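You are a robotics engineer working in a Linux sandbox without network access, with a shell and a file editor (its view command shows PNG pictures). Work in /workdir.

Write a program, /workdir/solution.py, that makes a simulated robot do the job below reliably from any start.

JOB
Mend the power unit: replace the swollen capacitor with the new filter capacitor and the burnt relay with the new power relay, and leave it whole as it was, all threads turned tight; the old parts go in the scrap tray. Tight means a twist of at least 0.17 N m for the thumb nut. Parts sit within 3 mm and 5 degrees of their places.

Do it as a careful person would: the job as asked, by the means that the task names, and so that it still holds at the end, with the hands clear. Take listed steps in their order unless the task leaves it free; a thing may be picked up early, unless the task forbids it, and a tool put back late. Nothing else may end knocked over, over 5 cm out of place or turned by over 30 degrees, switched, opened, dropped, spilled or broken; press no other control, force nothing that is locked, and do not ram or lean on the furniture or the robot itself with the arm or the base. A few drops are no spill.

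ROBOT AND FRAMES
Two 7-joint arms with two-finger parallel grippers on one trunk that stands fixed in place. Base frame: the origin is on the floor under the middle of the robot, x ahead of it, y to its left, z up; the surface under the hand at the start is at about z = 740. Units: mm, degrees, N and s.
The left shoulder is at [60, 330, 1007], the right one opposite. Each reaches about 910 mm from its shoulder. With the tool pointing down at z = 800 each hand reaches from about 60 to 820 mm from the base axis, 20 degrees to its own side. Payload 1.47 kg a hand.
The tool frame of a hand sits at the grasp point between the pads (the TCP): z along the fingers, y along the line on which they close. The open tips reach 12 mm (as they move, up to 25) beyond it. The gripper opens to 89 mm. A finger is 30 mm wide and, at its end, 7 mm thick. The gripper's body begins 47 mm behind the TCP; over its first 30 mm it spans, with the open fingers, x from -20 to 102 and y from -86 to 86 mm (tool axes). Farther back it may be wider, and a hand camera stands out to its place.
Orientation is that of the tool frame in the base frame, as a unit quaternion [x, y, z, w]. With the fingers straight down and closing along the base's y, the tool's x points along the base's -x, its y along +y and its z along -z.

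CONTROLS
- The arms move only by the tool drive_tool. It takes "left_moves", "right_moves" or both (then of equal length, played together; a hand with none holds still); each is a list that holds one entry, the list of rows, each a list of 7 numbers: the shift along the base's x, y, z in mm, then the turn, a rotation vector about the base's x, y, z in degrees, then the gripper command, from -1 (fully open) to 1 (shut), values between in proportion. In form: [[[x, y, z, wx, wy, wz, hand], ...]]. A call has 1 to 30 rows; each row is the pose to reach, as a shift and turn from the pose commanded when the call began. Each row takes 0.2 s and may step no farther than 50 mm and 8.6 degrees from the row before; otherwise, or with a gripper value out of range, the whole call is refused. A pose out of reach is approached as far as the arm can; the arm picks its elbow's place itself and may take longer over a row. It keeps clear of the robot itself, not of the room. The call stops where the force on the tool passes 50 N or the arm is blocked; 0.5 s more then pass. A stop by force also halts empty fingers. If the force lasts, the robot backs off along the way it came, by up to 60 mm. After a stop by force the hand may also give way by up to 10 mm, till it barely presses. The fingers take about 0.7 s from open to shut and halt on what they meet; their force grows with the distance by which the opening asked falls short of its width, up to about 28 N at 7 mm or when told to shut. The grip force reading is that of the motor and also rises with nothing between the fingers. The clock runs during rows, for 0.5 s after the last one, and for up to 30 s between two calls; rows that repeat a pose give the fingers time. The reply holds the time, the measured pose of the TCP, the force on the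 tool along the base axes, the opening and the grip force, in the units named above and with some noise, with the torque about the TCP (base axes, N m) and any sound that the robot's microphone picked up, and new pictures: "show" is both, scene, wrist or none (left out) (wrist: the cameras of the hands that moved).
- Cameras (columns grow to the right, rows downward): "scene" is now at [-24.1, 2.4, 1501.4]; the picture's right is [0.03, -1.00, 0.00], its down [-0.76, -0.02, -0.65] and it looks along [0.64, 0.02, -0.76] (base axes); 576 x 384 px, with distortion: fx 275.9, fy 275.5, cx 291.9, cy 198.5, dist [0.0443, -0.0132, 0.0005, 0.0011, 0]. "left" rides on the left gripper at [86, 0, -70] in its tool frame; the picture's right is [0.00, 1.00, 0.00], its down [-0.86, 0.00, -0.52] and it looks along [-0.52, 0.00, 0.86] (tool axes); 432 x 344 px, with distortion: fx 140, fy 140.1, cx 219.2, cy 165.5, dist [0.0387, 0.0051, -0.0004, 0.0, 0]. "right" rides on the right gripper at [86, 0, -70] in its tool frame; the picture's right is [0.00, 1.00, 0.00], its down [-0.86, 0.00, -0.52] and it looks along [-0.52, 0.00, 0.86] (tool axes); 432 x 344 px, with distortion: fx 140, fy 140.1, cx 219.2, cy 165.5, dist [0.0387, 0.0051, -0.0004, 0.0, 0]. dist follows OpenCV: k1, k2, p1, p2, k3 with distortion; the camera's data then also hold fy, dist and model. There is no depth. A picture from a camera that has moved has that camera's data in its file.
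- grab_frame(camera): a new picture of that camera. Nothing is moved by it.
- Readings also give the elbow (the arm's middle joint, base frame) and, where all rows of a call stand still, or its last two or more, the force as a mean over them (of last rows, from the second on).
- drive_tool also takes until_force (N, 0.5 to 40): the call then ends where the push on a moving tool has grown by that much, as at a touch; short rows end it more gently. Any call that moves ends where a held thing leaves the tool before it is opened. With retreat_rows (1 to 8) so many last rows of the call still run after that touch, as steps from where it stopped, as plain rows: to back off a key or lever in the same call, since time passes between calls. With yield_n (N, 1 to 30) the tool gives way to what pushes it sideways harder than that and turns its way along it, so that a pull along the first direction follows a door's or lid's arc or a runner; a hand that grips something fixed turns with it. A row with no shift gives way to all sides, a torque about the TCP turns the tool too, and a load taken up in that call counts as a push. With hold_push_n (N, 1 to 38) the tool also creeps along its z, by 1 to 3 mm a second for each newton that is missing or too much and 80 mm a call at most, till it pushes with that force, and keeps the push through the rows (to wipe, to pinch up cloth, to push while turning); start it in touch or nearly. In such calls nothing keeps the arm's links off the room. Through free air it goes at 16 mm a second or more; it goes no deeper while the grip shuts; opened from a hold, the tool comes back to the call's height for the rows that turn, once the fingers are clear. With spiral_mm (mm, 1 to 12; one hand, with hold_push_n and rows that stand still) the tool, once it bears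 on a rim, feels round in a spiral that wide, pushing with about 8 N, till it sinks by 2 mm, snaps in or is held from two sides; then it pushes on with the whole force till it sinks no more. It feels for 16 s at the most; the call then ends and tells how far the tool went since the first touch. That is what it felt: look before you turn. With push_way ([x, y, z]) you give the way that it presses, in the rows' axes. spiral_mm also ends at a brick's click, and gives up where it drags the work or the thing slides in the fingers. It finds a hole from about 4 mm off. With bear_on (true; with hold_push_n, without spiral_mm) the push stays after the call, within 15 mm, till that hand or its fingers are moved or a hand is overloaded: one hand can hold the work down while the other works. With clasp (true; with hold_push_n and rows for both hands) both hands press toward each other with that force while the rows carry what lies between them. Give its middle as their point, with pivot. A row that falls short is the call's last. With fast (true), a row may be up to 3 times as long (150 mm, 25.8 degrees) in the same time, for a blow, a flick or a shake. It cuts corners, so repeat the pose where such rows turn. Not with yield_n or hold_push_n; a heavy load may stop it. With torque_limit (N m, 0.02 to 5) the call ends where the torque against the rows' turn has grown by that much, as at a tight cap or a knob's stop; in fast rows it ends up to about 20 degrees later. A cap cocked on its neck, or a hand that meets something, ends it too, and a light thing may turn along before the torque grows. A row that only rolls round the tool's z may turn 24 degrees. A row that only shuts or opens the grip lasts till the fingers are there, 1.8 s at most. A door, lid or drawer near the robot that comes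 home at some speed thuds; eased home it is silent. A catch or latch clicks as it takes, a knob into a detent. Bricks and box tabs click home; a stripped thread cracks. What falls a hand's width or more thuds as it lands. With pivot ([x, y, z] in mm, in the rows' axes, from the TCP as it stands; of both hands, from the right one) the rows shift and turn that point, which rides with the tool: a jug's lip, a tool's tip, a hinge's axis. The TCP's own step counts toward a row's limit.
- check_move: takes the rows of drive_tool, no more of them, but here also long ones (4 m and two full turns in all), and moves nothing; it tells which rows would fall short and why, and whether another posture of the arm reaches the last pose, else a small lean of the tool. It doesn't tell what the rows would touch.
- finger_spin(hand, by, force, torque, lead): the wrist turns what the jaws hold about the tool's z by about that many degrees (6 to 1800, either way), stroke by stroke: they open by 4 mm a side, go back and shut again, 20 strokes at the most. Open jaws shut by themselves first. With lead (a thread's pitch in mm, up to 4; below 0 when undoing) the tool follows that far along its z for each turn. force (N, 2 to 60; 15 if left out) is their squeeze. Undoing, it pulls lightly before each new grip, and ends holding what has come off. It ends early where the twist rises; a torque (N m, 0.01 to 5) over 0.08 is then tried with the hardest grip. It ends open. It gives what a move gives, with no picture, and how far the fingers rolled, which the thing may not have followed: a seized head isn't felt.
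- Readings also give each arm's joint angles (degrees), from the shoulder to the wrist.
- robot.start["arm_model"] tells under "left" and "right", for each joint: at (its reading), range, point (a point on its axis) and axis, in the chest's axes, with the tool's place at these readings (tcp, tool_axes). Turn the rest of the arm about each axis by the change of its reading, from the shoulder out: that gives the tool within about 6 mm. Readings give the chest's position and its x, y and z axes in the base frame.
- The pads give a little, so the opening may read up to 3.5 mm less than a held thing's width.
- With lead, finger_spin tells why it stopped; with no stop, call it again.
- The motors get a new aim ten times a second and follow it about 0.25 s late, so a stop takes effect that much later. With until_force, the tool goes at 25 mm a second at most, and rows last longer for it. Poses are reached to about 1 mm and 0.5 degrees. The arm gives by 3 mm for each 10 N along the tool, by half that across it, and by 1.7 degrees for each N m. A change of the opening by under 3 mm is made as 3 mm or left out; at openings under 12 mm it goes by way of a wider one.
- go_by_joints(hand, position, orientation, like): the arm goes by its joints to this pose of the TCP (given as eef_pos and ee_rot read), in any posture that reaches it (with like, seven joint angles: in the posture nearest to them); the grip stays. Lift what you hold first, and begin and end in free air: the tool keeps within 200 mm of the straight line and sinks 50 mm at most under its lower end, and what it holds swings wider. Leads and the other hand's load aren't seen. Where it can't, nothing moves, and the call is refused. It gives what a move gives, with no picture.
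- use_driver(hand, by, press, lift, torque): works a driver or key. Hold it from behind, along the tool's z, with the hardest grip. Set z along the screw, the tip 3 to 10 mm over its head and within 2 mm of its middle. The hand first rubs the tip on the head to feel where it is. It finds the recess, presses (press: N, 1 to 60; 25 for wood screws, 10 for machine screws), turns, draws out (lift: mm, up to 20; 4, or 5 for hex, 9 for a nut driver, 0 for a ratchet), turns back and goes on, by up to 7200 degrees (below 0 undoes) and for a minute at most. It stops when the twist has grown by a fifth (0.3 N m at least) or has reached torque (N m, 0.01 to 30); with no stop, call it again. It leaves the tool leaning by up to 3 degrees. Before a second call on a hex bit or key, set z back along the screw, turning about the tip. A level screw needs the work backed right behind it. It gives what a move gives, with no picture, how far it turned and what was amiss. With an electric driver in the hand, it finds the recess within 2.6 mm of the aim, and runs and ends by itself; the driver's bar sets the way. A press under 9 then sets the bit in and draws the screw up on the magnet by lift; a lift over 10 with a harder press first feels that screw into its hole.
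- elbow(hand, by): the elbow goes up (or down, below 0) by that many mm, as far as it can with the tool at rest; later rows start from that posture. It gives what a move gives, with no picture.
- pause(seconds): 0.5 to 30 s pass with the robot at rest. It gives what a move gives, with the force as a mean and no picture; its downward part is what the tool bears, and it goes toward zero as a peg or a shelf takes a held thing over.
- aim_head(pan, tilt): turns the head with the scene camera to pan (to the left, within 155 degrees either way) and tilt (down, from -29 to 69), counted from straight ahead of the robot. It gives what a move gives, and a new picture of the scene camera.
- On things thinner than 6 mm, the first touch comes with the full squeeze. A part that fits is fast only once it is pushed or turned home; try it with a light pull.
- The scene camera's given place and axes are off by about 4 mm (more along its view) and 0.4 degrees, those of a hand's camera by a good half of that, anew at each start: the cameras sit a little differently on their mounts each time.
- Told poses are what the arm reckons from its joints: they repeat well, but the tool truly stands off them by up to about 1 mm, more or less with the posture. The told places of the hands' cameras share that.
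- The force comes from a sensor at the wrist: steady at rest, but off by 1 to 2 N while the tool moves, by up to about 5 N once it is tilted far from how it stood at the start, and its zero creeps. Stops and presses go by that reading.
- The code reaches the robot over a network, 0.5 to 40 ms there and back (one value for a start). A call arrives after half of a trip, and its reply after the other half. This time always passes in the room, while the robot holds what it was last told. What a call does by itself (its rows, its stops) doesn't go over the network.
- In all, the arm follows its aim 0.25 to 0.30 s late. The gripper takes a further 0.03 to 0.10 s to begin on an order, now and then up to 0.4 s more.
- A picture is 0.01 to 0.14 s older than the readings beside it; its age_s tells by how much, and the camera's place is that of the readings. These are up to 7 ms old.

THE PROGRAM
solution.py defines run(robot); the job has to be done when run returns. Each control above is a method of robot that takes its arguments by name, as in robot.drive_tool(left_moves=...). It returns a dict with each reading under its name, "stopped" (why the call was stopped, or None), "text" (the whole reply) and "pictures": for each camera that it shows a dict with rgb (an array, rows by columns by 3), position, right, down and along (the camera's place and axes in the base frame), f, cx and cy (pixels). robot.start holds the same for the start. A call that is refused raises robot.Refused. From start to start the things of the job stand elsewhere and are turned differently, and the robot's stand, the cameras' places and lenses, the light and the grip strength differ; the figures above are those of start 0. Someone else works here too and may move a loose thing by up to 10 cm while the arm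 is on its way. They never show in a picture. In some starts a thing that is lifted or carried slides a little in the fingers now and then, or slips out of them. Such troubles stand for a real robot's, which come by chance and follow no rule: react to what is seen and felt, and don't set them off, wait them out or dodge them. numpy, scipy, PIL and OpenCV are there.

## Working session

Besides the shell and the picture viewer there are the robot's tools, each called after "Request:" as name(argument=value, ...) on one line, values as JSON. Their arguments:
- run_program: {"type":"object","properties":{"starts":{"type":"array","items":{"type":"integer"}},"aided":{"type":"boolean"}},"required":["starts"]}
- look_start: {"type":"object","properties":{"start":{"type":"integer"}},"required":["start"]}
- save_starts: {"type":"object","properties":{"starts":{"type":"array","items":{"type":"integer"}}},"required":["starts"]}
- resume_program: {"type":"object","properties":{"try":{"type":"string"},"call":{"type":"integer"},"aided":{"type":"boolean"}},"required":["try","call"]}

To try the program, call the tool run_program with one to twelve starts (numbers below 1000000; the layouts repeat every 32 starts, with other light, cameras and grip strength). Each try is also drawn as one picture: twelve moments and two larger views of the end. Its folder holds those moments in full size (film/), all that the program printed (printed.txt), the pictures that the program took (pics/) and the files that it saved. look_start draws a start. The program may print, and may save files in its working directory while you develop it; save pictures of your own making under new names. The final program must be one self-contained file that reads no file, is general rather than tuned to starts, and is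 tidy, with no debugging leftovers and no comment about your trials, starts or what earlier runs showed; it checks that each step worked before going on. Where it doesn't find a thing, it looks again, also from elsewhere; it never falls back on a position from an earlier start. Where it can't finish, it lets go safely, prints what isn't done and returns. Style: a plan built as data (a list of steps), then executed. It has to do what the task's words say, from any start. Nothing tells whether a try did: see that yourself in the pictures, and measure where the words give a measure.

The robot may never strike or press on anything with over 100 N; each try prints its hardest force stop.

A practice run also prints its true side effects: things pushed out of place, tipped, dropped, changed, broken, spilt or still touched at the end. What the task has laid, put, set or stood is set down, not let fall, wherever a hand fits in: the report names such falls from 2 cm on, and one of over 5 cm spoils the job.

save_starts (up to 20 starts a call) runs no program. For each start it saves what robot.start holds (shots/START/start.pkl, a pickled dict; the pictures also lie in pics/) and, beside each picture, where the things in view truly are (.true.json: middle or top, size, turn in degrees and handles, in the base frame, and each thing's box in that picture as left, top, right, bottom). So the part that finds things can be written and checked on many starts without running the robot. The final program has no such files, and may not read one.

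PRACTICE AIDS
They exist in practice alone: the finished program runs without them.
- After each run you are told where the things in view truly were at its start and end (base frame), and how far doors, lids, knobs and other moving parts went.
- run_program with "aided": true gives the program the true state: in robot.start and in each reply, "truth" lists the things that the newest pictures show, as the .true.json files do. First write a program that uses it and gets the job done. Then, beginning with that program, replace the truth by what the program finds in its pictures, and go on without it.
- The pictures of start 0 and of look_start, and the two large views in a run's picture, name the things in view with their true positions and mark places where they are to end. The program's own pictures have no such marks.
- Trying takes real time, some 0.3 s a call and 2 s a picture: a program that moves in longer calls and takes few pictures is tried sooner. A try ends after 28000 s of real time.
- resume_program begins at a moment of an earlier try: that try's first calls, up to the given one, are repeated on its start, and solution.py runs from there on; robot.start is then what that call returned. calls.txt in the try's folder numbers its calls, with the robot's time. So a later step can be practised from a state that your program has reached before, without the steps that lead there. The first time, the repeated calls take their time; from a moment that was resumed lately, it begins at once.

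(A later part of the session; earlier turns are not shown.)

```bash
cd /workdir; cat dev/src/27_things.py dev/src/40_rig.py
```

```text
# ---------------------------------------------------------------- the things of the job

def pad_shape(width):
    """The outlines of the finger pads in the tool frame; they tell how the camera sits on its mount."""
    pads = NOTHING
    for side in (-1, 1):
        outline = (line((15, 1.5 * side, -1), (15, 5 * side, -1), (1, 0, 0), step=0.6)
                   + line((15, 7.85 * side, -3), (15, 7.85 * side, -11), (1, 0, 0), step=1.6)
                   + line((15, 8.8 * side, -18), (15, 8.8 * side, -32), (1, 0, 0), step=2)
                   + line((11, 0.45 * side, 0), (-10, 0.45 * side, 0), (0, -side, 0), step=2)
                   + line((-14.9, 0, -4), (-14.9, 0, -34), (0, -side, 0), step=2)
                   + face(rectangle((-15, 15), (-40, 0)), 0, "black", side).placed(turn(x=90))
                   + face(rectangle((0, 40), sorted((0, 8 * side))), 15, "black").placed(turn(y=90)))
        pads += outline.placed(shift(0, side * width / 2, tip_reach(width)))
    return pads


# The unit's frame lies on the table under its middle, with y toward the transformer.
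STUD = shift(0, -48, 0)
BASE_TOP, SOCKET_TOP, STUD_TOP = 27.0, 36.8, 90.0
SOCKETS = (patch(square(13.8), SOCKET_TOP, "cream", 1.5).placed(STUD @ shift(x=-31))
           + patch(rectangle((-11.9, 11.9), (-14.8, 14.8)), SOCKET_TOP, "cream", 1.5).placed(STUD @ shift(x=31)))
SOCKET_BLOCKS = [box(STUD @ shift(x=x), (-14, 14), (-15, 15), (BASE_TOP, SOCKET_TOP)) for x in (-31, 31)]
UNIT = (prism(rectangle((-66.7, 66.7), (-94.7, 94.7)), (3, BASE_TOP), "slate", step=4).edges_only()
        + face(rectangle((-37, 66), (-16, 10)), BASE_TOP, "slate", step=8)
        + face(rectangle((-66, -38), (-16, 7)), BASE_TOP, "slate", step=8)
        + face(rectangle((40, 66), (10, 94)), BASE_TOP, "slate", step=8)
        + face(rectangle((-66, 66), (-94, -79)), BASE_TOP, "slate", step=8)
        + face(rectangle((-66, 66), (84, 94)), BASE_TOP, "slate", step=8)
        + patch(rectangle((-58, -40), (11, 81)), BASE_TOP, "yellow", 4)
        + patch(rectangle((-10, 10), (22, 76)), 81, None, 5)
        + face(rectangle((-30, -17), (31, 65)), 74, "brass", step=5) + SOCKETS.edges_only()
        + solid((-67, 67), (-95, 95), (3, BASE_TOP)) + solid((-15, 15), (17, 80), (BASE_TOP, 81))
        + solid((-33, 33), (28, 68), (BASE_TOP + 8, 74)) + solid((-3, 3), (-3, 3), (BASE_TOP, STUD_TOP)).placed(STUD))

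# A part's frame lies under the middle of its body, with z from the pins to the head and the key mark toward -y.
CAPACITOR = sum((line((3 * side, -14.6, 4), (3 * side, -14.6, 33), (0.17 * side, -1, 0), warm=(-side, 0, 0))
                 for side in (-1, 1)),
                prism(circle(14.75), (0.6, 35.3), "blue", None, "blue") + patch(circle(12.4, 24), 35.3, "silver"))
CAPACITOR.colours = np.where((CAPACITOR.spots[:, 0, 1] < -14.4) & (CAPACITOR.spots[:, 0, 2] > 3), "silver",
                             CAPACITOR.colours)
RELAY = sum((line((12.8, -12, 3.6), (12.8, 12, 3.6), (1, 0, 0), warm=UP).placed(turn(z=angle))
             for angle in (0, 90, 180, 270)),
            prism(square(12.55), (3.6, 29.3), "orange", "orange", rims=(1,))
            + prism(square(12.55), (0, 3.6), "black", None, "black", rims=(0,)))
OLD_CAPACITOR = prism(circle(14.75), (0.6, 35.3), "brown", "brown", "brown")
OLD_RELAY = prism(square(12.55), (0, 29.3), "brown", "brown", "black")
NUT = prism(circle(11, 28), (4, 13), "brass", "brass", "brass", step=2) + patch(circle(3.2, 10), 13, None, 2)
VENTS = [side * x for side in (-1, 1) for x in (20, 27, 34, 41, 48)]
GUARD = sum((patch(rectangle((x - 1.5, x + 1.5), (-17.5, 17.5)), 56, None, 6) for x in VENTS),
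            prism(rectangle((-58, 58), (-28, 28)), (0, 56), "grey", "grey", step=4, rims=(1,)))
TRAY_FLOOR = 4.0
TRAY = sum((solid((-65, 65), sorted((46 * side, 50 * side)), (0, 22))
            + solid(sorted((61 * side, 65 * side)), (-50, 50), (0, 22)) for side in (-1, 1)),
           prism(rectangle((-63, 63), (-48, 48)), (0, 22), "red", "red", step=7, rims=(1,))
           + solid((-65, 65), (-50, 50), (0, TRAY_FLOOR)))
POSTER_LEAN = turn(y=-60)
POSTER = ((patch(rectangle((0, 297), (-210, 210)), 0, None, 12)
           + face(rectangle((0, 60), (-210, 210)), 0, "not table", step=14)
           + solid((0, 297), (-210, 210), (-40, 0))).placed(POSTER_LEAN)
          + face(rectangle((-36, 0), (-250, 250)), 0, "table", step=14)
          + face(rectangle((0, 45), (210, 270)), 0, "table", step=10)
          + face(rectangle((0, 45), (-270, -210)), 0, "table", step=10))
PINS = 8.0
OFFER_HOLD = 10.5
LEAN = 25.0


class Thing:
    """A thing on the table: how it looks, the room that it takes, and where it was last seen."""

    def __init__(self, name, shape, colour, size, bounds=None, yaws=range(0, 360, 15)):
        self.name, self.shape, self.colour, self.size = name, shape, colour, size
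        self.bounds, self.rests, self.yaws = bounds or shape.solids, [LEVEL], yaws
        self.seen, self.recalled, self.holder, self.fitted, self.fell = None, None, None, False, False

    @property
    def pose(self):
        return self.seen

    @property
    def middle(self):
        return carry(self.pose, self.bounds[0].pose[:3, 3])

    def boxes(self, frame=LEVEL):
        return [] if self.pose is None else [Box(frame @ self.pose @ pose, half) for pose, half in self.bounds]

    def look_alikes(self, pose):
        """This pose, and others that may be taken for it."""
        return [pose]


class Piece(Thing):
    """A thing that belongs on the unit, at its home. It is either fitted there, held, or lies loose.

    It is picked up for one of three purposes: to use it, to move it elsewhere, or to tip it onto a better face.
    """

    def __init__(self, name, shape, colour, extent, unit, home, fitted, depth, pins=0.0, is_round=False):
        x, y, z = extent
        super().__init__(name, shape, colour, y, [box(LEVEL, (-x / 2, x / 2), (-y / 2, y / 2), (0, z))])
        self.unit, self.home, self.fitted, self.is_new = unit, STUD @ home, fitted, not fitted
        self.width, self.length, self.depth, self.pins, self.is_round = y, z, depth, pins, is_round
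        self.grip, self.purpose, self.up, self.close_views = None, None, UP, []
        self.rests = [shift(z=pins), shift(z=z) @ turn(y=180), shift(z=y / 2) @ turn(x=-90)]
        if x != y:
            self.rests.append(shift(z=x / 2) @ turn(y=90))

    @property
    def pose(self):
        if self.holder:
            return self.holder.pose @ self.grip
        return self.place if self.fitted else self.seen

    @property
    def place(self):
        return None if self.unit.pose is None else self.unit.pose @ self.home

    @property
    def top(self):
        return self.face_toward(self.pose[2, :3])

    def look_alikes(self, pose):
        middle = self.bounds[0].pose
        flipped = pose @ middle @ turn(y=180) @ inv(middle)
        return [pose, raised(flipped, -self.pins * round(pose[2, 2]))]

    def face_toward(self, direction):
        """The normal, in its own frame, of the part of its surface that faces most in this direction."""
        if abs(unit_vector(direction)[2]) > 0.7:
            return np.sign(direction[2]) * UP
        angle = heading(direction)
        return turn(z=angle if self.is_round else 90 * round(angle / 90))[:3, 0]

    def span(self, normal):
        """How far it is from that face to the opposite one."""
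        return self.width if self.is_round and abs(normal[2]) < 0.1 else 2 * np.abs(normal) @ self.bounds[0].half

    def tips_left(self, top):
        """How often it has to be tipped before it can be used, if this face is up."""
        if self.pins:
            return int(self.is_new and abs(top[2]) > 0.5)
        return 0 if top[2] > 0.5 else 1 if abs(top[2]) < 0.5 and (self.is_round or abs(top[0]) > 0.5) else 2

    def tipped(self, tool):
        """The face that is up once it has been tipped by a hand that takes it at this slanting pose."""
        toward = -tool[:3, 2] @ self.pose[:3, :3]
        return self.face_toward(toward - toward @ self.top * self.top)

    def head_grasp(self, depth=None):
        """The tool pose, in its own frame, at which the fingertips reach this far down from its head.

        The hand that takes a plug-in part leans toward the robot, as it can't reach the sockets otherwise.
        """
        head = shift(z=self.length - (self.depth if depth is None else depth))
        if self.pins:
            head = head @ shift(x=-6) @ turn(y=-LEAN) @ shift(x=FINGER_HALF) @ turn(z=180)
        return head @ FINGERS_DOWN @ shift(z=-tip_reach(self.width))

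    def resting(self, x, y, level, yaw):
        """The pose in which it would rest at this spot once set down, turned by yaw about the vertical."""
        pose = turn(z=yaw) @ aligning(self.pose[:3, :3] @ self.up, UP) @ self.pose
        high = self.span(self.up) / 2 + self.pins * (self.up[2] > 0.5)
        return shift(*(x, y, level + high) - carry(pose, self.bounds[0].pose[:3, 3])) @ pose

    def grasps(self, purpose):
        """Tool poses that take it from above, each with how awkward it is.

        A new part is taken by its pin end for use, with the pins toward the camera, so that its head stands out.
        """
        top, pose = self.top, self.pose @ self.bounds[0].pose
        if purpose != "move" and (purpose == "tip") != bool(self.tips_left(top)):
            return
        lies, high = abs(top[2]) < 0.5, self.span(top)
        ahead = -UP if lies else np.array([-1.0, 0, 0])
        axes = np.eye(4)
        axes[:3, :3] = np.array([ahead, np.cross(top, ahead), top]).T
        yaws = [yaw for yaw in range(0, 360, 30 if self.is_round and not lies else 90)
                if abs(self.span((axes @ turn(z=yaw))[:3, 1]) - self.width) < 1]
        alongs, pitches = (0, 7, -7), (0, 15, -15, 30, -30, 45, -45)
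        rolls = (0, 12, -12, 24, -24, 36, -36) if lies and self.is_round else (0, 8, -8, 16, -16)
        if purpose == "tip":
            pitches = (45, -45)
        elif purpose == "use" and self.is_new:
            alongs, yaws, pitches = (self.length / 2 - OFFER_HOLD + FINGER_HALF,), (0,), (0, 12, 22)
        elif purpose == "use" and not self.pins:
            alongs = pitches = rolls = (0,)
        depth = min(26, high - (3 if self.pins else 1.5)) - high / 2
        for yaw, along, pitch, roll in itertools.product(yaws, alongs, pitches, rolls):
            dip = FINGER_HALF * np.sin(np.radians(abs(pitch))) + np.sin(np.radians(abs(roll))) * self.width / 4
            tool = (pose @ axes @ turn(z=yaw) @ shift(x=along) @ turn(x=roll) @ turn(y=pitch) @ turn(x=180)
                    @ shift(z=max(depth - dip, 1) - tip_reach(self.width)))
            backward = purpose == "use" and not (self.pins or self.is_round) and yaw > 0
            if purpose != "tip" or self.tips_left(self.tipped(tool)) < self.tips_left(top):
                yield 2 * abs(along) + abs(pitch) + abs(roll) * (1 if self.is_round else 3) + 20 * backward, tool


def read_stripe(view, pose):
    """The turn about a capacitor's axis that brings its frame's -y to the pale stripe, or None."""
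    angles = np.arange(-180.0, 180.0, 2.0)
    outward = np.c_[np.sin(np.radians(angles)), -np.cos(np.radians(angles)), 0 * angles]
    points = carry(pose, 15 * outward[:, None] + np.arange(13.0, 33.0)[:, None] * UP)
    facing = np.sum(outward @ pose[:3, :3].T * unit_vector(view.eye - points[:, 0]), 1)
    pixels = view.pixels(points)
    red, _, blue = np.moveaxis(view.read(view.rgb, pixels), -1, 0)
    pale = np.percentile(np.clip(red / np.maximum(blue, 0.05), 0, 1), 30, axis=1)
    shown = (view.read(view.clear, pixels).mean(1) > 0.7) & (facing > 0.25)

    def round_about(values, steps):
        return np.array([np.roll(values, step) for step in steps])

    flanks = np.maximum(round_about(pale, (9, 10, 11)).mean(0), round_about(pale, (-9, -10, -11)).mean(0))
    contrast = (round_about(pale, range(-5, 6)).mean(0) - flanks) * round_about(shown, range(-11, 12)).all(0)
    return angles[contrast.argmax()] if contrast.max() > 0.2 else None


def read_label(view, pose):
    """The turn about a relay's axis that brings its frame's -y to the bar beside the print on its head, or None."""
    if unit_vector(view.eye - pose[:3, 3]) @ pose[:3, 2] < 0.5:
        return None
    x, y, _ = np.moveaxis(grid((-12, 12.1), (-12.5, 12.6), 0, 0.5), -1, 0)
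    bar = (np.abs(y + 10.6) < 0.8) & (np.abs(x) < 10)
    lines = (np.abs(np.abs(x + 1.1) - 3.7) < 1.7) & (np.abs(y - 0.5) < 8.5)
    label, matches = (1.5 * bar + lines).astype(np.float32), []
    for angle in (0, 90, 180, 270):
        pixels = view.pixels(carry(pose @ turn(z=angle), grid((-15, 15.1), (-15, 15.1), 29.6, 0.5)))
        red, green, blue = np.moveaxis(view.read(view.rgb, pixels, cv2.INTER_CUBIC), -1, 0)
        paint = np.clip(2.5 * (red - blue), 0, np.maximum(red, 0))
        closed = cv2.morphologyEx(np.pad(paint, 8), cv2.MORPH_CLOSE, np.ones((9, 9)))[8:-8, 8:-8]
        ink = (closed - paint) / (closed + 0.1)
        matches.append(cv2.matchTemplate(np.sqrt(ink), label, cv2.TM_CCOEFF_NORMED).max())
    second, first = np.sort(matches)[-2:]
    return 90.0 * np.argmax(matches) if first > max(second + 0.12, 0.5) else None


# ---------------------------------------------------------------- knowing where things are

ON_THE_LEVEL = (3, 3, 0.6, 0.3, 0.3, 5)
ASKEW = (3, 3, 3, 7, 7, 3)
FOUND = 0.75


class Rig:
    """The robot, and what it knows of the things on the table."""

    def __init__(self, robot):
        self.robot, self.reply = robot, robot.start
        self.left, self.right = Arm(self, "left"), Arm(self, "right")
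        self.random = np.random.default_rng(0)
        self.table, self.overview, self.taken, self.scrap = None, [], [], np.zeros((0, 3))
        self.unit = unit = Thing("power unit", UNIT, "yellow", 40, UNIT.solids + SOCKET_BLOCKS)
        self.tray = Thing("scrap tray", TRAY, "red", 100, yaws=range(0, 180, 15))
        self.poster = Thing("poster", POSTER, "not table", 100, yaws=range(-40, 41, 10))
        capacitor = dict(extent=(30, 30, 36), unit=unit, home=shift(31, 0, 37), depth=22, pins=PINS, is_round=True)
        relay = dict(extent=(26, 26, 30), unit=unit, home=shift(-31, 0, 37), depth=22, pins=PINS)
        self.pieces = {piece.name: piece for piece in (
            Piece("thumb nut", NUT, "brass", (22, 22, 13), unit, shift(z=83), True, 11, is_round=True),
            Piece("guard", GUARD, "grey", (116, 56, 56), unit, shift(z=BASE_TOP), True, 24),
            Piece("swollen capacitor", OLD_CAPACITOR, "brown", fitted=True, **capacitor),
            Piece("burnt relay", OLD_RELAY, "brown", fitted=True, **relay),
            Piece("filter capacitor", CAPACITOR, "blue", fitted=False, **capacitor),
            Piece("power relay", RELAY, "orange", fitted=False, **relay))}
        self.things = [unit, self.tray, self.poster, *self.pieces.values()]

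    def call(self, name, **arguments):
        self.reply = getattr(self.robot, name)(**arguments)
        return self.reply["stopped"]

    def check_holds(self):
        for arm in (self.left, self.right):
            piece = arm.held
            if piece and not arm.grips(piece):
                piece.recalled, piece.fell = piece.pose, True
                piece.seen, piece.holder, arm.held = None, None, None
                raise Slipped(f"the {piece.name} slipped out of the {arm.side} hand")

    def room(self):
        """Boxes for the wall on the table's left, the bench on its right and the poster at its back."""
        (front, _), (right, left) = self.table
        poster = self.poster.boxes() or [box(LEVEL, (front + 380, front + 700), (right, left), (0, 1010))]
        return poster + [box(LEVEL, (-1000, 1500), (left + 40, left + 500), (0, 2200)),
                         box(LEVEL, (front - 220, 1500), (right - 1000, right - 50), (0, 855))]

    def obstacles(self, but=None, floor=CLUTTER):
        """Boxes for the table, with so much clutter on it, and for all that stands there."""
        return [box(LEVEL, *self.table, (TABLE - 40, TABLE + floor))] + [
            each for thing in self.things if thing is not but and not thing.holder for each in thing.boxes()]

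    def _settle(self, thing, pose, views, rough=True):
        """Fit a level thing to the views from a rough or a nearly right pose. Gives the pose and a score of up to 2."""
        frame = inv(thing.pose if thing is self.unit and thing.pose is not None else pose)
        others = [each for other in self.things if other is not thing for each in other.boxes(frame)]
        shape = thing.shape + Shape([], [], [], others)
        if rough:
            pose = seek(shape, pose, views, ON_THE_LEVEL, rounds=6)[0]
        if thing.shape is CAPACITOR:
            rolled = pose @ np.array([turn(z=angle) for angle in range(0, 360, 8)])
            rolled = rolled[likeness(shape, rolled, views).argmax()]
            shape, pose = thing.shape + Shape([], [], [], others).placed(inv(rolled) @ pose), rolled
        pose, share = snap(shape, pose, views, ON_THE_LEVEL)
        return pose, share + likeness(shape, pose, views)[0]

    def _masked(self, views, things, above=0.0):
        """The views without what these things hide, as far as they stand out over that level."""
        hulls = [corners(each) for thing in things for each in thing.boxes()]
        return [view.without([hull for hull in hulls if hull[:, 2].max() > above + 1
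                              and (carry(inv(view.pose), hull)[:, 2] > 15).all()]) for view in views]

    def _surfaces(self, thing):
        """Where a thing may rest: ranges of x and y, and a level."""
        x, y = self.table
        yield (self.unit.middle[0] + 80, x[1]) if thing is self.poster else x, y, TABLE
        if thing.fell:
            is_scrap = thing.pins and not thing.is_new
            for support in [self.unit, self.pieces["guard"]] + [self.tray] * (not is_scrap):
                if support is not thing and support.pose is not None:
                    x, y, z = corners(support.boxes()[0]).T
                    yield (x.min(), x.max()), (y.min(), y.max()), z.max()

    def spot(self, thing, views, near=None):
        """Look for a thing in these views, everywhere or near a point. Tells whether it is there."""
        is_piece, tries = isinstance(thing, Piece), []
        others = [other for other in self.things if other is not thing]
        views = self._masked(views, [other for other in others if other.holder])
        rivals = [other for other in others if not other.fitted or thing is not self.unit]
        rests = thing.rests if thing.fell or (is_piece and thing.pins) else thing.rests[:1]
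        for x, y, level in self._surfaces(thing):
            if near is not None:
                x, y = (np.clip((at - 135, at + 135), *ends) for at, ends in zip(near, (x, y)))
            tries += search(thing, rests, self._masked(views, rivals, level), x, y, level)
        if thing.fell:
            tries += [raised(thing.place, by) for by in (0, 6)]
        fits = [self._settle(thing, pose, views) for pose in tries]
        if thing.pose is not None:
            thing.recalled = thing.pose
            last = thing.pose if is_piece else flat(*thing.pose[:2, 3], yaw=heading(thing.pose[:3, 0]))
            fits += [self._settle(thing, shift(x, y) @ last, views, False) for x, y in circle(2, 5)]
            fits += [self._settle(thing, pose, views) for pose in thing.look_alikes(last)]
        pose, score = max(fits, key=lambda fit: fit[1], default=(None, 0.0))
        if score <= FOUND:
            thing.seen = None
            return False
        if thing is self.pieces["guard"] and pose[:3, 0] @ thing.recalled[:3, 0] < 0:
            pose = pose @ turn(z=180)
        thing.seen = pose
        if thing.fell and pose[2, 2] > 0.95 and np.linalg.norm((pose - thing.place)[:3, 3] * (1, 1, 0.4)) < 6:
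            thing.fitted = True
        return True

    def refine_by_sockets(self, view):
        """Correct the unit's place by its empty sockets alone."""
        views = self._masked([view], [piece for piece in self.pieces.values() if piece.holder or piece.fitted])
        pose, share = snap(SOCKETS + Shape([], [], [], UNIT.solids), self.unit.pose, views, (1.5, 1.5, 0, 0, 0, 0))
        if share > 0.6:
            self.unit.seen = pose

    def regrip(self, arm, view):
        """Measure how the piece sits in the hand, where it may have slid."""
        piece = arm.held
        piece.grip = inv(arm.pose) @ self.held_pose(piece, view)

    def held_pose(self, piece, *views):
        """The pose of a held piece, which may have slid or tipped. Views from the other hand come second."""
        across = 0.4 if len(views) == 1 else 1.5
        return trace(piece.shape, piece.pose, views, (5, across, 5, 0.6, 7, 0.6), piece.holder.pose)

    def on_table(self, x, y, z=0.0):
        """The point that lies so far from the middle of the table's front edge."""
        (front, _), sides = self.table
        return np.array([front + x, np.mean(sides) + y, TABLE + z])

    def inland(self, points):
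        """How far these points are from the nearest edge of the table."""
        low, high = np.array(self.table).T
        return np.minimum(points[..., :2] - low, high - points[..., :2]).min(-1)

    def home(self, arm):
        """The pose in which a hand is out of the way and overlooks the table."""
        return over(*self.on_table(0, 200 if arm is self.left else -330, 320))

    def park(self, arm):
        if not arm.held and arm.width < OPEN - 3:
            arm.open()
        if not arm.parked:
            arm.travel(self.home(arm))

    def overviews(self):
        """Views of the whole table: first from where the hands park, then from elsewhere."""
        for arm in (self.right, self.left):
            self.park(arm)
        self.overview = [self.left.look(), self.right.look()]
        yield self.overview
        for forward, outward, yaw in ((150, -120, 0), (200, 0, 50), (280, -100, -50), (-60, -100, 0)):
            for arm, side in ((self.left, 1), (self.right, -1)):
                pose = shift(forward, side * outward, -20) @ self.home(arm) @ turn(z=side * yaw)
                if arm.hand_gap([pose], self.room()) > 15 and arm.reaches(pose):
                    arm.travel(pose)
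                    yield [arm.look()]
                    self.park(arm)

    def look_at(self, arm, point, distance, yaws=range(0, 360, 45)):
        """Go and take a picture of a point from close by. Gives the view, or None if the hand can't get there."""
        boxes, poses = self.room() + self.obstacles(), []
        for lean in (0, LEAN):
            above = shift(*point) @ turn(y=-lean) @ shift(z=distance)
            poses += sorted((above @ over(0, 0, 0, yaw) @ shift(x=back) for back in (0, 50) for yaw in yaws),
                            key=lambda pose: np.linalg.norm(rotvec(pose @ inv(arm.aim))) + 2 * apart(pose, above))
        for pose in poses:
            if arm.hand_gap([pose], boxes) > 12 and arm.reaches(pose):
                self.park(arm.other)
                if not arm.held:
                    arm.open()
                arm.travel(pose)
                return arm.look()
        return None

    def _close_views(self, x, y):
        """Views of a spot on the table from opposite sides."""
        for yaws in ((0, 45, -45), (180, 135, -135), (90, -90)):
            arms = (self.left, self.right) if y > self.unit.middle[1] - 150 else (self.right, self.left)
            view = next(filter(None, (self.look_at(arm, (x, y, TABLE), 180, yaws) for arm in arms)), None)
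            if view:
                yield [view]

    def find(self, thing):
        """Make sure that the thing's place is known. Look where it last was, then everywhere, then round the unit."""
        if thing is not self.unit:
            self.find(self.unit)
        if thing.pose is not None:
            return
        searches = [self.overviews()]
        if thing is not self.unit and thing.recalled is not None:
            searches = [self._close_views(*thing.recalled[:2, 3]), *searches, self._close_views(*self.unit.middle[:2])]
        if not any(self.spot(thing, views) for views in itertools.chain(*searches)):
            raise Failed(f"the {thing.name} is nowhere to be seen")

    def measure(self, thing, view):
        """Measure a thing's pose in a close view. Tells how far off it was."""
        before = thing.middle
        if not self.spot(thing, [view], before):
            raise Slipped(f"the {thing.name} isn't where it was")
        off = float(np.linalg.norm(thing.middle - before))
        if isinstance(thing, Piece) and (thing.is_new or thing.fell) and not thing.fitted:
            thing.close_views = thing.close_views[-1:] * (off < 15) + [view]
            thing.seen = trace(thing.shape, thing.seen, thing.close_views, ASKEW)
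        return off

    def inspect(self, arm, thing, distance=125.0):
        """Go and measure a thing from close by. Gives the view, or None if the hand can't get there."""
        self.find(thing)
        view = self.look_at(arm, thing.middle, distance)
        if view:
            self.measure(thing, view)
        return view

    def free_poses(self, piece, wish, yaws):
        """Poses in which the piece would rest on bare table with room round it, the most wished for first."""
        (front, back), (right, left) = self.table
        points, found = grid((front + 10, back), (right + 10, left - 10), TABLE, 5), []
        bare = np.max([view.shows("table", points) for view in self.overview], 0) > 0.1
        bare &= distance_to(self.obstacles(piece, floor=-30) + self.room() + self.taken, points + 8 * UP) > 8
        middle, half = piece.bounds[0]
        for rank, yaw in enumerate(yaws):
            pose, footprint = piece.resting(0, 0, TABLE, yaw), np.zeros((45, 45), np.uint8)
            outline = corners(Box(pose @ middle, np.maximum(half + 14, 40)))[:, 1::-1] / 5 + 22
            cv2.fillConvexPoly(footprint, cv2.convexHull(outline.round().astype(np.int32)), 1)
            roomy = cv2.erode(bare.astype(np.uint8), footprint, borderType=cv2.BORDER_CONSTANT, borderValue=0)
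            spare = 5 * cv2.distanceTransform(roomy, cv2.DIST_L2, 3)[::3, ::3]
            found += [(np.linalg.norm(spot - wish) + 15 * rank - 6 * min(extra, 30), shift(*spot) @ pose)
                      for spot, extra in zip(points[::3, ::3, :2][spare > 0], spare[spare > 0])]
        return [pose for _, pose in sorted(found, key=lambda each: each[0])]
```

```bash
cd /workdir; cat dev/src/50_skills.py
```

```text
# ---------------------------------------------------------------- picking up and setting down

STAND_OFF = 55.0
HOVER = TABLE + 160.0


def withdraw(arm):
    """Let go of anything that isn't properly held, and back away from the work."""
    if arm.held:
        return arm.move(arm.above(arm.aim), step=8)
    if arm.command > 0.9:
        arm.open(min(arm.width + 16, OPEN))
    near = arm.hand_gap([arm.aim], arm.rig.obstacles()) < 25 or apart(arm.aim, arm.other.aim) < 120
    back = arm.aim @ shift(z=-50 * near)
    return arm.move(back, raised(back, max(HOVER - back[2, 3], 0)), step=15)


def choose_grasp(rig, arm, piece, purpose):
    """The handiest grasp that has room and is in reach: its tool pose, opening and purpose; or None."""
    boxes, roomy = rig.room() + rig.obstacles(piece, floor=0), 0

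    def cost(grasp):
        return grasp[0] + 0.05 * np.linalg.norm(rotvec(grasp[1] @ inv(FINGERS_DOWN)))

    for _, tool in sorted(piece.grasps(purpose), key=cost):
        way = [tool @ shift(z=-back) for back in (STAND_OFF, STAND_OFF / 2, 0)]
        opening = next((piece.width + play for play in (24, 18, 12)
                        if arm.hand_gap(way, boxes, piece.width + play) > 1), None)
        if opening and arm.reaches(*way, width=opening):
            return tool, opening, purpose
        roomy += bool(opening)
        if roomy > 25:
            break
    return None


def pick_up(rig, arm, piece, purposes):
    """Lift a loose piece, whose pose is known, for the first of these purposes for which the hand can get at it."""
    for _ in range(5):
        grasp = next(filter(None, (choose_grasp(rig, arm, piece, purpose) for purpose in purposes)), None)
        if piece.fitted or not grasp:
            return
        tool, opening, purpose = grasp
        ready = tool @ shift(z=-STAND_OFF)
        if apart(ready, arm.aim) < 8 and np.linalg.norm(rotvec(ready @ inv(arm.aim))) < 10:
            break
        arm.open(opening)
        arm.travel(ready, [tool])
        rig.measure(piece, arm.look())
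    else:
        raise Slipped(f"the {piece.name} can't be made out well enough")
    arm.go(ready)
    short = arm.feel(tool)
    if short > 0.7 * piece.span(piece.top):
        raise Slipped(f"the {arm.side} hand met something on its way to the {piece.name}")
    arm.shut()
    if not arm.grips(piece):
        raise Slipped(f"the {arm.side} hand missed the {piece.name}")
    arm.hold(piece, purpose=purpose if short < 7 else "move")  # A shallow hold will only do for laying it better.
    arm.go(arm.above(arm.aim), step=8)
    if piece.is_new:
        rig.regrip(arm, arm.look())


def drag_clear(rig, piece):
    """Draw a piece away from what hems it in, with the shut fingers of either hand on its top."""
    middle, half = piece.middle, piece.span(piece.top) / 2
    top = middle + UP * (half + piece.pins * (piece.top[2] < -0.5) + tip_reach(0))
    boxes = rig.room() + rig.obstacles(piece, floor=0)
    walls = [each for each in boxes if corners(each)[:, 2].max() > middle[2] - half + 6]

    def room(bearing):
        spots = middle + np.outer((8, 20, 35), turn(z=bearing)[:3, 0])
        return np.minimum(distance_to(walls, spots), rig.inland(spots)).sum()

    for bearing in sorted(range(0, 360, 15), key=room, reverse=True)[:5]:
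        for arm, lean, ahead, yaw in itertools.product((rig.left, rig.right), (0, LEAN), (-8, 0, 5), (0, 180, 90, -90)):
            way = turn(z=bearing)[:3, 0]
            start = shift(*top + ahead * way) @ turn(y=-lean) @ over(0, 0, 0, bearing + yaw)
            poses = [raised(start, 40), start, shift(*36 * way) @ start]
            if arm.hand_gap(poses, boxes, 0) > 1 and arm.reaches(*poses, width=0):
                rig.park(arm.other)
                arm.shut()
                arm.travel(poses[0], poses[1:])
                if arm.feel(raised(start, -10), force=2, step=3):
                    arm.move(shift(*36 * way) @ arm.aim, step=3, hold_push_n=2, push_way=[0, 0, -1])
                return arm.go(raised(arm.aim, 40), step=8)
    raise Slipped(f"neither hand can get at the {piece.name}")


def set_down(rig, arm, pose):
    """Lower the held piece to this pose till it rests, let go and lift the hand."""
    piece = arm.held
    tool = pose @ inv(piece.grip)
    arm.travel(arm.above(tool), [tool])
    if not 2 < arm.feel(raised(tool, -16), force=3, step=3) < 27:
        rig.taken.append(box(pose, (-10, 10), (-10, 10), (-20, 20)))
        arm.go(arm.above(arm.aim), step=8)
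        rig.regrip(arm, arm.look())
        raise Slipped(f"the {piece.name} didn't come to rest where it should")
    arm.move(arm.pose)
    arm.open(piece.width + 16)
    arm.go(raised(arm.aim, 70), step=15)


def lay_aside(rig, arm, wish=(100, 50), yaws=(0, 30, -30, 60, -60, 90, -90, 120, -120, 150, -150, 180)):
    """Set the held piece down on bare table near the wished spot, turned by one of these yaws.

    At yaw 0 it is as on the unit or, if it lies, has its pins toward the robot.
    """
    piece, boxes = arm.held, rig.room() + rig.obstacles(floor=-5)
    ahead = heading(piece.resting(0, 0, 0, 0)[:3, 2 if abs(piece.up[2]) < 0.5 else 0])
    for pose in rig.free_poses(piece, rig.on_table(*wish)[:2], [yaw - ahead for yaw in yaws])[:600:3]:
        way = [raised(pose, up) @ inv(piece.grip) for up in (70, 0)]
        if arm.hand_gap(way, boxes, piece.width + 16) > 1 and arm.reaches(*way):
            return set_down(rig, arm, pose)
    raise Failed(f"there is no free spot for the {piece.name}")


def approach(rig, arm, thing, tool_for, height):
    """Bring a hand over its place at a thing, and measure the thing and the hand's load from there. Gives the view."""
    rig.park(arm.other)
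    for _ in range(4):
        rig.find(thing)
        tool = tool_for()
        arm.travel(arm.above(raised(tool, height)), [tool])
        view = arm.look()
        if arm.held:
            rig.regrip(arm, view)
        if rig.measure(thing, view) < 10:
            return view
    raise Slipped(f"the {thing.name} can't be made out well enough")


def take_out(rig, arm, piece):
    """Grip a piece that sits on the unit, spin it loose if it is the nut, and draw it straight up."""
    def tool():
        return piece.place @ piece.head_grasp()

    arm.open()
    approach(rig, arm, rig.unit, tool, 55)
    arm.open(piece.width + 20)
    arm.go(raised(tool(), piece.depth + 12))
    if arm.feel(tool()) > 3:
        raise Slipped(f"the {arm.side} hand met something on its way to the {piece.name}")
    arm.shut()
    if not arm.grips(piece):
        piece.seen, piece.fitted = None, not piece.fell
        raise Slipped(f"the {arm.side} hand missed the {piece.name}")
    if piece.name == "thumb nut" and not any("come off" in arm.spin(by=-1800, lead=-0.5) for _ in range(8)):
        raise Slipped("the thumb nut doesn't come off")
    arm.hold(piece, arm.pose @ inv(piece.head_grasp()))
    arm.go(raised(arm.aim, 14), step=3)
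    arm.go(arm.above(arm.aim), step=8)


def fetch(rig, arm, piece):
    """Get a piece into this hand for use. If the hand can't take it as it lies, lay it better first."""
    for _ in range(5):
        rig.find(piece)
        for hand, purposes in ((arm, ("use", "tip", "move")), (arm.other, ("tip", "move"))):
            if not (piece.holder or piece.fitted) and rig.inspect(hand, piece):
                pick_up(rig, hand, piece, purposes)
        if piece.fitted:
            return take_out(rig, rig.right if piece.pins else rig.left, piece)
        if not piece.holder:
            drag_clear(rig, piece)
        elif piece.purpose == "use":
            return None
        else:
            lay_aside(rig, piece.holder)
    raise Slipped(f"the {piece.name} won't come to lie well")


# ---------------------------------------------------------------- from hand to hand

def taking_pose(part, pose):
    """The right hand's pose for taking the offered part by its head, as deep as the left hand allows; or None."""
    left = part.holder
    theirs, ours = hand_balls(part.width), np.vstack([hand_balls(part.width + play) for play in (0, 10, 22)])
    for depth in np.arange(21.0, 9.0, -0.5):
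        tool = pose @ part.head_grasp(depth)
        between = np.linalg.norm(carry(tool, ours[:, :3])[:, None] - carry(left.pose, theirs[:, :3]), axis=-1)
        if (between - ours[:, 3:] - theirs[:, 3]).min() > 2:
            return tool
    return None


def offering_pose(rig, part):
    """A low pose in which the left hand shows the part's head to the right hand, and both arms have room."""
    left, right, boxes = rig.left, rig.right, rig.obstacles(floor=0)
    level = turn(x=180) @ aligning(-part.grip[:3, 2], (1, 0, 0))
    level = shift(*-carry(level @ part.grip, part.bounds[0].pose[:3, 3])) @ level
    for height, x, y, bearing, dip in itertools.product((55, 75, 100, 130, 170), (120, 100), (-30, 30, -90, 90),
                                                        (90, 70, 110, 50), (35, 20)):
        tool = shift(*rig.on_table(x, y, height)) @ turn(z=bearing) @ turn(y=dip) @ level
        ways = [[tool @ part.grip @ turn(z=angle) @ part.head_grasp(depth) for depth in (-15, 21)]
                for angle in (0, 90, 180, 270)]
        if (left.hand_gap([tool], rig.obstacles(floor=LOW_CLUTTER)) > 10
                and right.hand_gap(sum(ways, []), boxes, part.width + 22) > 8
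                and left.reaches(tool, tool @ shift(z=-50), boxes=boxes)
                and all(right.reaches(*way, width=part.width + 22, boxes=boxes) for way in ways)):
            return tool
    raise Slipped(f"there is no room to pass the {part.name} from hand to hand")


def read_key(rig, part, views):
    """Turn the held part's frame so that its key mark is at -y. Tells whether the last view shows that mark."""
    pose = rig.held_pose(part, *views) if len(views) > 1 else part.pose
    angle = (read_stripe if part.is_round else read_label)(views[-1], pose)
    if angle is not None and part.is_round:
        fine, _ = snap(part.shape, pose @ turn(z=angle), views[-1:], (0.3, 0.3, 0.1, 0.1, 0.1, 5), pose)
        angle = rotvec(inv(pose) @ fine)[2]
    if angle is not None:
        part.grip = part.grip @ turn(z=angle)
    return angle is not None


def hand_over(rig, part):
    """The right hand takes the part from the left one by its head, with the key mark under one finger."""
    left, right = rig.left, rig.right
    tool = offering_pose(rig, part)
    left.travel(tool, [tool @ shift(z=-50)])
    right.open(part.width + 22)
    views = [left.look()]
    rig.regrip(left, views[0])
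    if part.is_round:
        viewpoints = [over(0, 0, part.length + 40, 90 + angle) for angle in (60, -60, 120, -120, 180, 0)]
    else:
        viewpoints = [turn(z=angle) @ part.head_grasp(-15) for angle in (0, 90, -90, 180)]
    while not read_key(rig, part, views):
        if not viewpoints:
            raise Slipped(f"the {part.name}'s key mark can't be made out")
        right.travel(part.pose @ viewpoints.pop(0))
        views[1:] = [right.look()]
    ready = part.pose @ part.head_grasp(-15)
    if apart(views[-1].tool, ready) > 3:
        right.travel(ready, [part.pose @ part.head_grasp(21)])
        views[1:] = [right.look()]
    pose = rig.held_pose(part, *views)
    tool = taking_pose(part, pose)
    if tool is None:
        withdraw(right)
        rig.park(right)
        lay_aside(rig, left)
        raise Slipped(f"too little of the {part.name} stands out of the left hand")
    right.go(shift(*26 * pose[:3, 2]) @ tool)
    if right.feel(tool) > 3:
        raise Slipped(f"the right hand met something on its way to the {part.name}")
    right.shut()
    if not right.grips(part):
        raise Slipped(f"the right hand missed the {part.name}")
    left.open(part.width + 22)
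    right.hold(part, pose)
    left.go(left.aim @ shift(z=-50))
    rig.park(left)


# ---------------------------------------------------------------- fitting pieces to the unit

class Seating:
    """Feeling a held piece into its place. Offsets are (x, y, yaw) from that place; heights are over the seat."""

    def __init__(self, rig, piece):
        arm = piece.holder
        self.arm, self.piece = arm, piece
        view = approach(rig, arm, rig.unit, lambda: self.tool(0), 35 if piece.pins else 20)
        if piece.pins:
            rig.refine_by_sockets(view)
        if self.height > 45:
            arm.go(self.tool(self.height))
            arm.go(self.tool(25), step=10)
            rig.regrip(arm, arm.look())
        self.zero, self.slack, self.clear, self.offset = arm.steady_force(), arm.torque, 17.0, (0, 0, 0)

    def tool(self, height, offset=(0, 0, 0)):
        x, y, yaw = offset
        return self.piece.place @ flat(x, y, height, yaw) @ inv(self.piece.grip)

    @property
    def height(self):
        return (self.piece.pose - self.piece.place)[2, 3]

    @property
    def yaw(self):
        return rotvec(inv(self.piece.place) @ self.piece.pose)[2]

    def turned(self, by):
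        """The tool's aim, turned about the piece's upright axis."""
        axis = shift(*self.piece.pose[:3, 3])
        return axis @ turn(z=by) @ inv(axis) @ self.arm.aim

    def touch(self, offset):
        """Come down at this offset till the piece meets something. Gives its height."""
        lifted = raised(self.arm.aim, max(self.clear - self.height, 0))
        self.arm.move(lifted, self.tool(self.clear, offset), step=8)
        if not self.arm.feel(self.tool(-4, offset), force=3, step=2) or self.height > 15:
            raise Slipped(f"the {self.piece.name} didn't meet the unit where it should")
        self.clear = max(self.height + 4, 11)
        return self.height

    def sweep(self, yaw):
        """Turn the piece toward this yaw under a light push. Gives the yaw at which it catches, or None."""
        turns = np.linspace(0, yaw - self.yaw, int(abs(yaw - self.yaw) / 1.25) + 2)[1:]
        stopped = self.arm.move(*map(self.turned, turns), hold_push_n=4, push_way=[0, 0, -1], torque_limit=0.06)
        self.arm.rig.check_holds()
        return self.yaw if stopped else None

    def let_go(self):
        self.arm.move(self.arm.pose)
        self.arm.open(self.piece.width + 16)
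        self.piece.fitted = True
        self.arm.go(at_height(self.arm.aim, HOVER), step=15)


def find_slots(seating):
    """Turn a part to and fro on its socket, here and there, till its pins are caught from both sides."""
    swing = 20 if seating.piece.is_round else 6
    for x, y in ((0, 0), (2, 0), (-2, 0), (0, 1.6), (0, -1.6), (4, 0), (-4, 0)):
        seating.touch((x, y, swing / 2))
        low, high = seating.sweep(-swing), seating.sweep(swing)
        if low is None and high is not None:
            low = seating.sweep(-swing)
        if None not in (low, high) and high - low < 10:
            return seating.arm.move(seating.turned((low + high) / 2 - seating.yaw), hold=2)
    raise Slipped(f"the {seating.piece.name} found no way into its socket")


def plug(rig, part):
    """Feel the part's pins into the socket, push it home and try it with a light pull."""
    seating, arm = Seating(rig, part), part.holder
    part.purpose = "move"  # Should this fail, the part is laid down and taken afresh.
    find_slots(seating)
    entered = seating.height
    for _ in range(24):
        force, twist = arm.force - seating.zero, (arm.torque - seating.slack)[2]
        if "snap" in str(rig.reply.get("heard")) or force[2] > 32:
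            break
        arm.move(shift(*0.3 * force[:2], -1.5) @ seating.turned(10 * twist), hold=2)
    seated = seating.height
    arm.move(raised(arm.pose, 2.5), step=3, hold=3)
    if seated > entered - 4.5 or seating.height > seated + 2:
        raise Slipped(f"the {part.name} didn't snap home")
    seating.let_go()


def thread_on_stud(seating, step):
    """Touch the stud's top beside the piece's hole, then feel about till the piece sinks lower than that."""
    top = seating.touch((0, 5, 0))
    for x, y in sorted(grid((-3, 4), (-2, 3), 0, 1).reshape(-1, 3)[:, :2], key=lambda at: at @ (at * (1, 1.5))):
        if seating.touch((step * x, step * y, 0)) < top - 1:
            return step * x, step * y
    raise Slipped(f"the {seating.piece.name} found no way onto the stud")


def cover(rig, guard):
    """Feel the guard over the stud, then turn it a little till it drops over its pegs."""
    seating = Seating(rig, guard)
    x, y = thread_on_stud(seating, 1.6)
    for yaw in (1.5, -1.5, 3, -3, 4.5, -4.5, None):
        if seating.height < 2:
            return seating.let_go()
        if yaw:
            seating.clear = seating.height + 2
            seating.touch((x, y, yaw))
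    raise Slipped("the guard won't go down over its pegs")


TIGHT = 0.17


def tighten(arm, nut):
    """Run the nut down its thread, and try with a slow turn that it bears more than the twist that is asked for."""
    for _ in range(8):
        if "twist" not in arm.spin(by=1800, lead=1, torque=1.5 * TIGHT):
            continue
        arm.shut()
        if not arm.grips(nut):
            break
        start, slack = arm.aim, arm.torque[2]
        stopped = arm.move(*[start @ turn(z=angle) for angle in np.arange(1.0, 16.0)], torque_limit=1.25 * TIGHT)
        twist = abs(arm.torque[2] - slack)
        arm.open(nut.width + 16)
        if stopped or twist > 1.15 * TIGHT:
            return
    raise Slipped("the thumb nut doesn't come tight")
```

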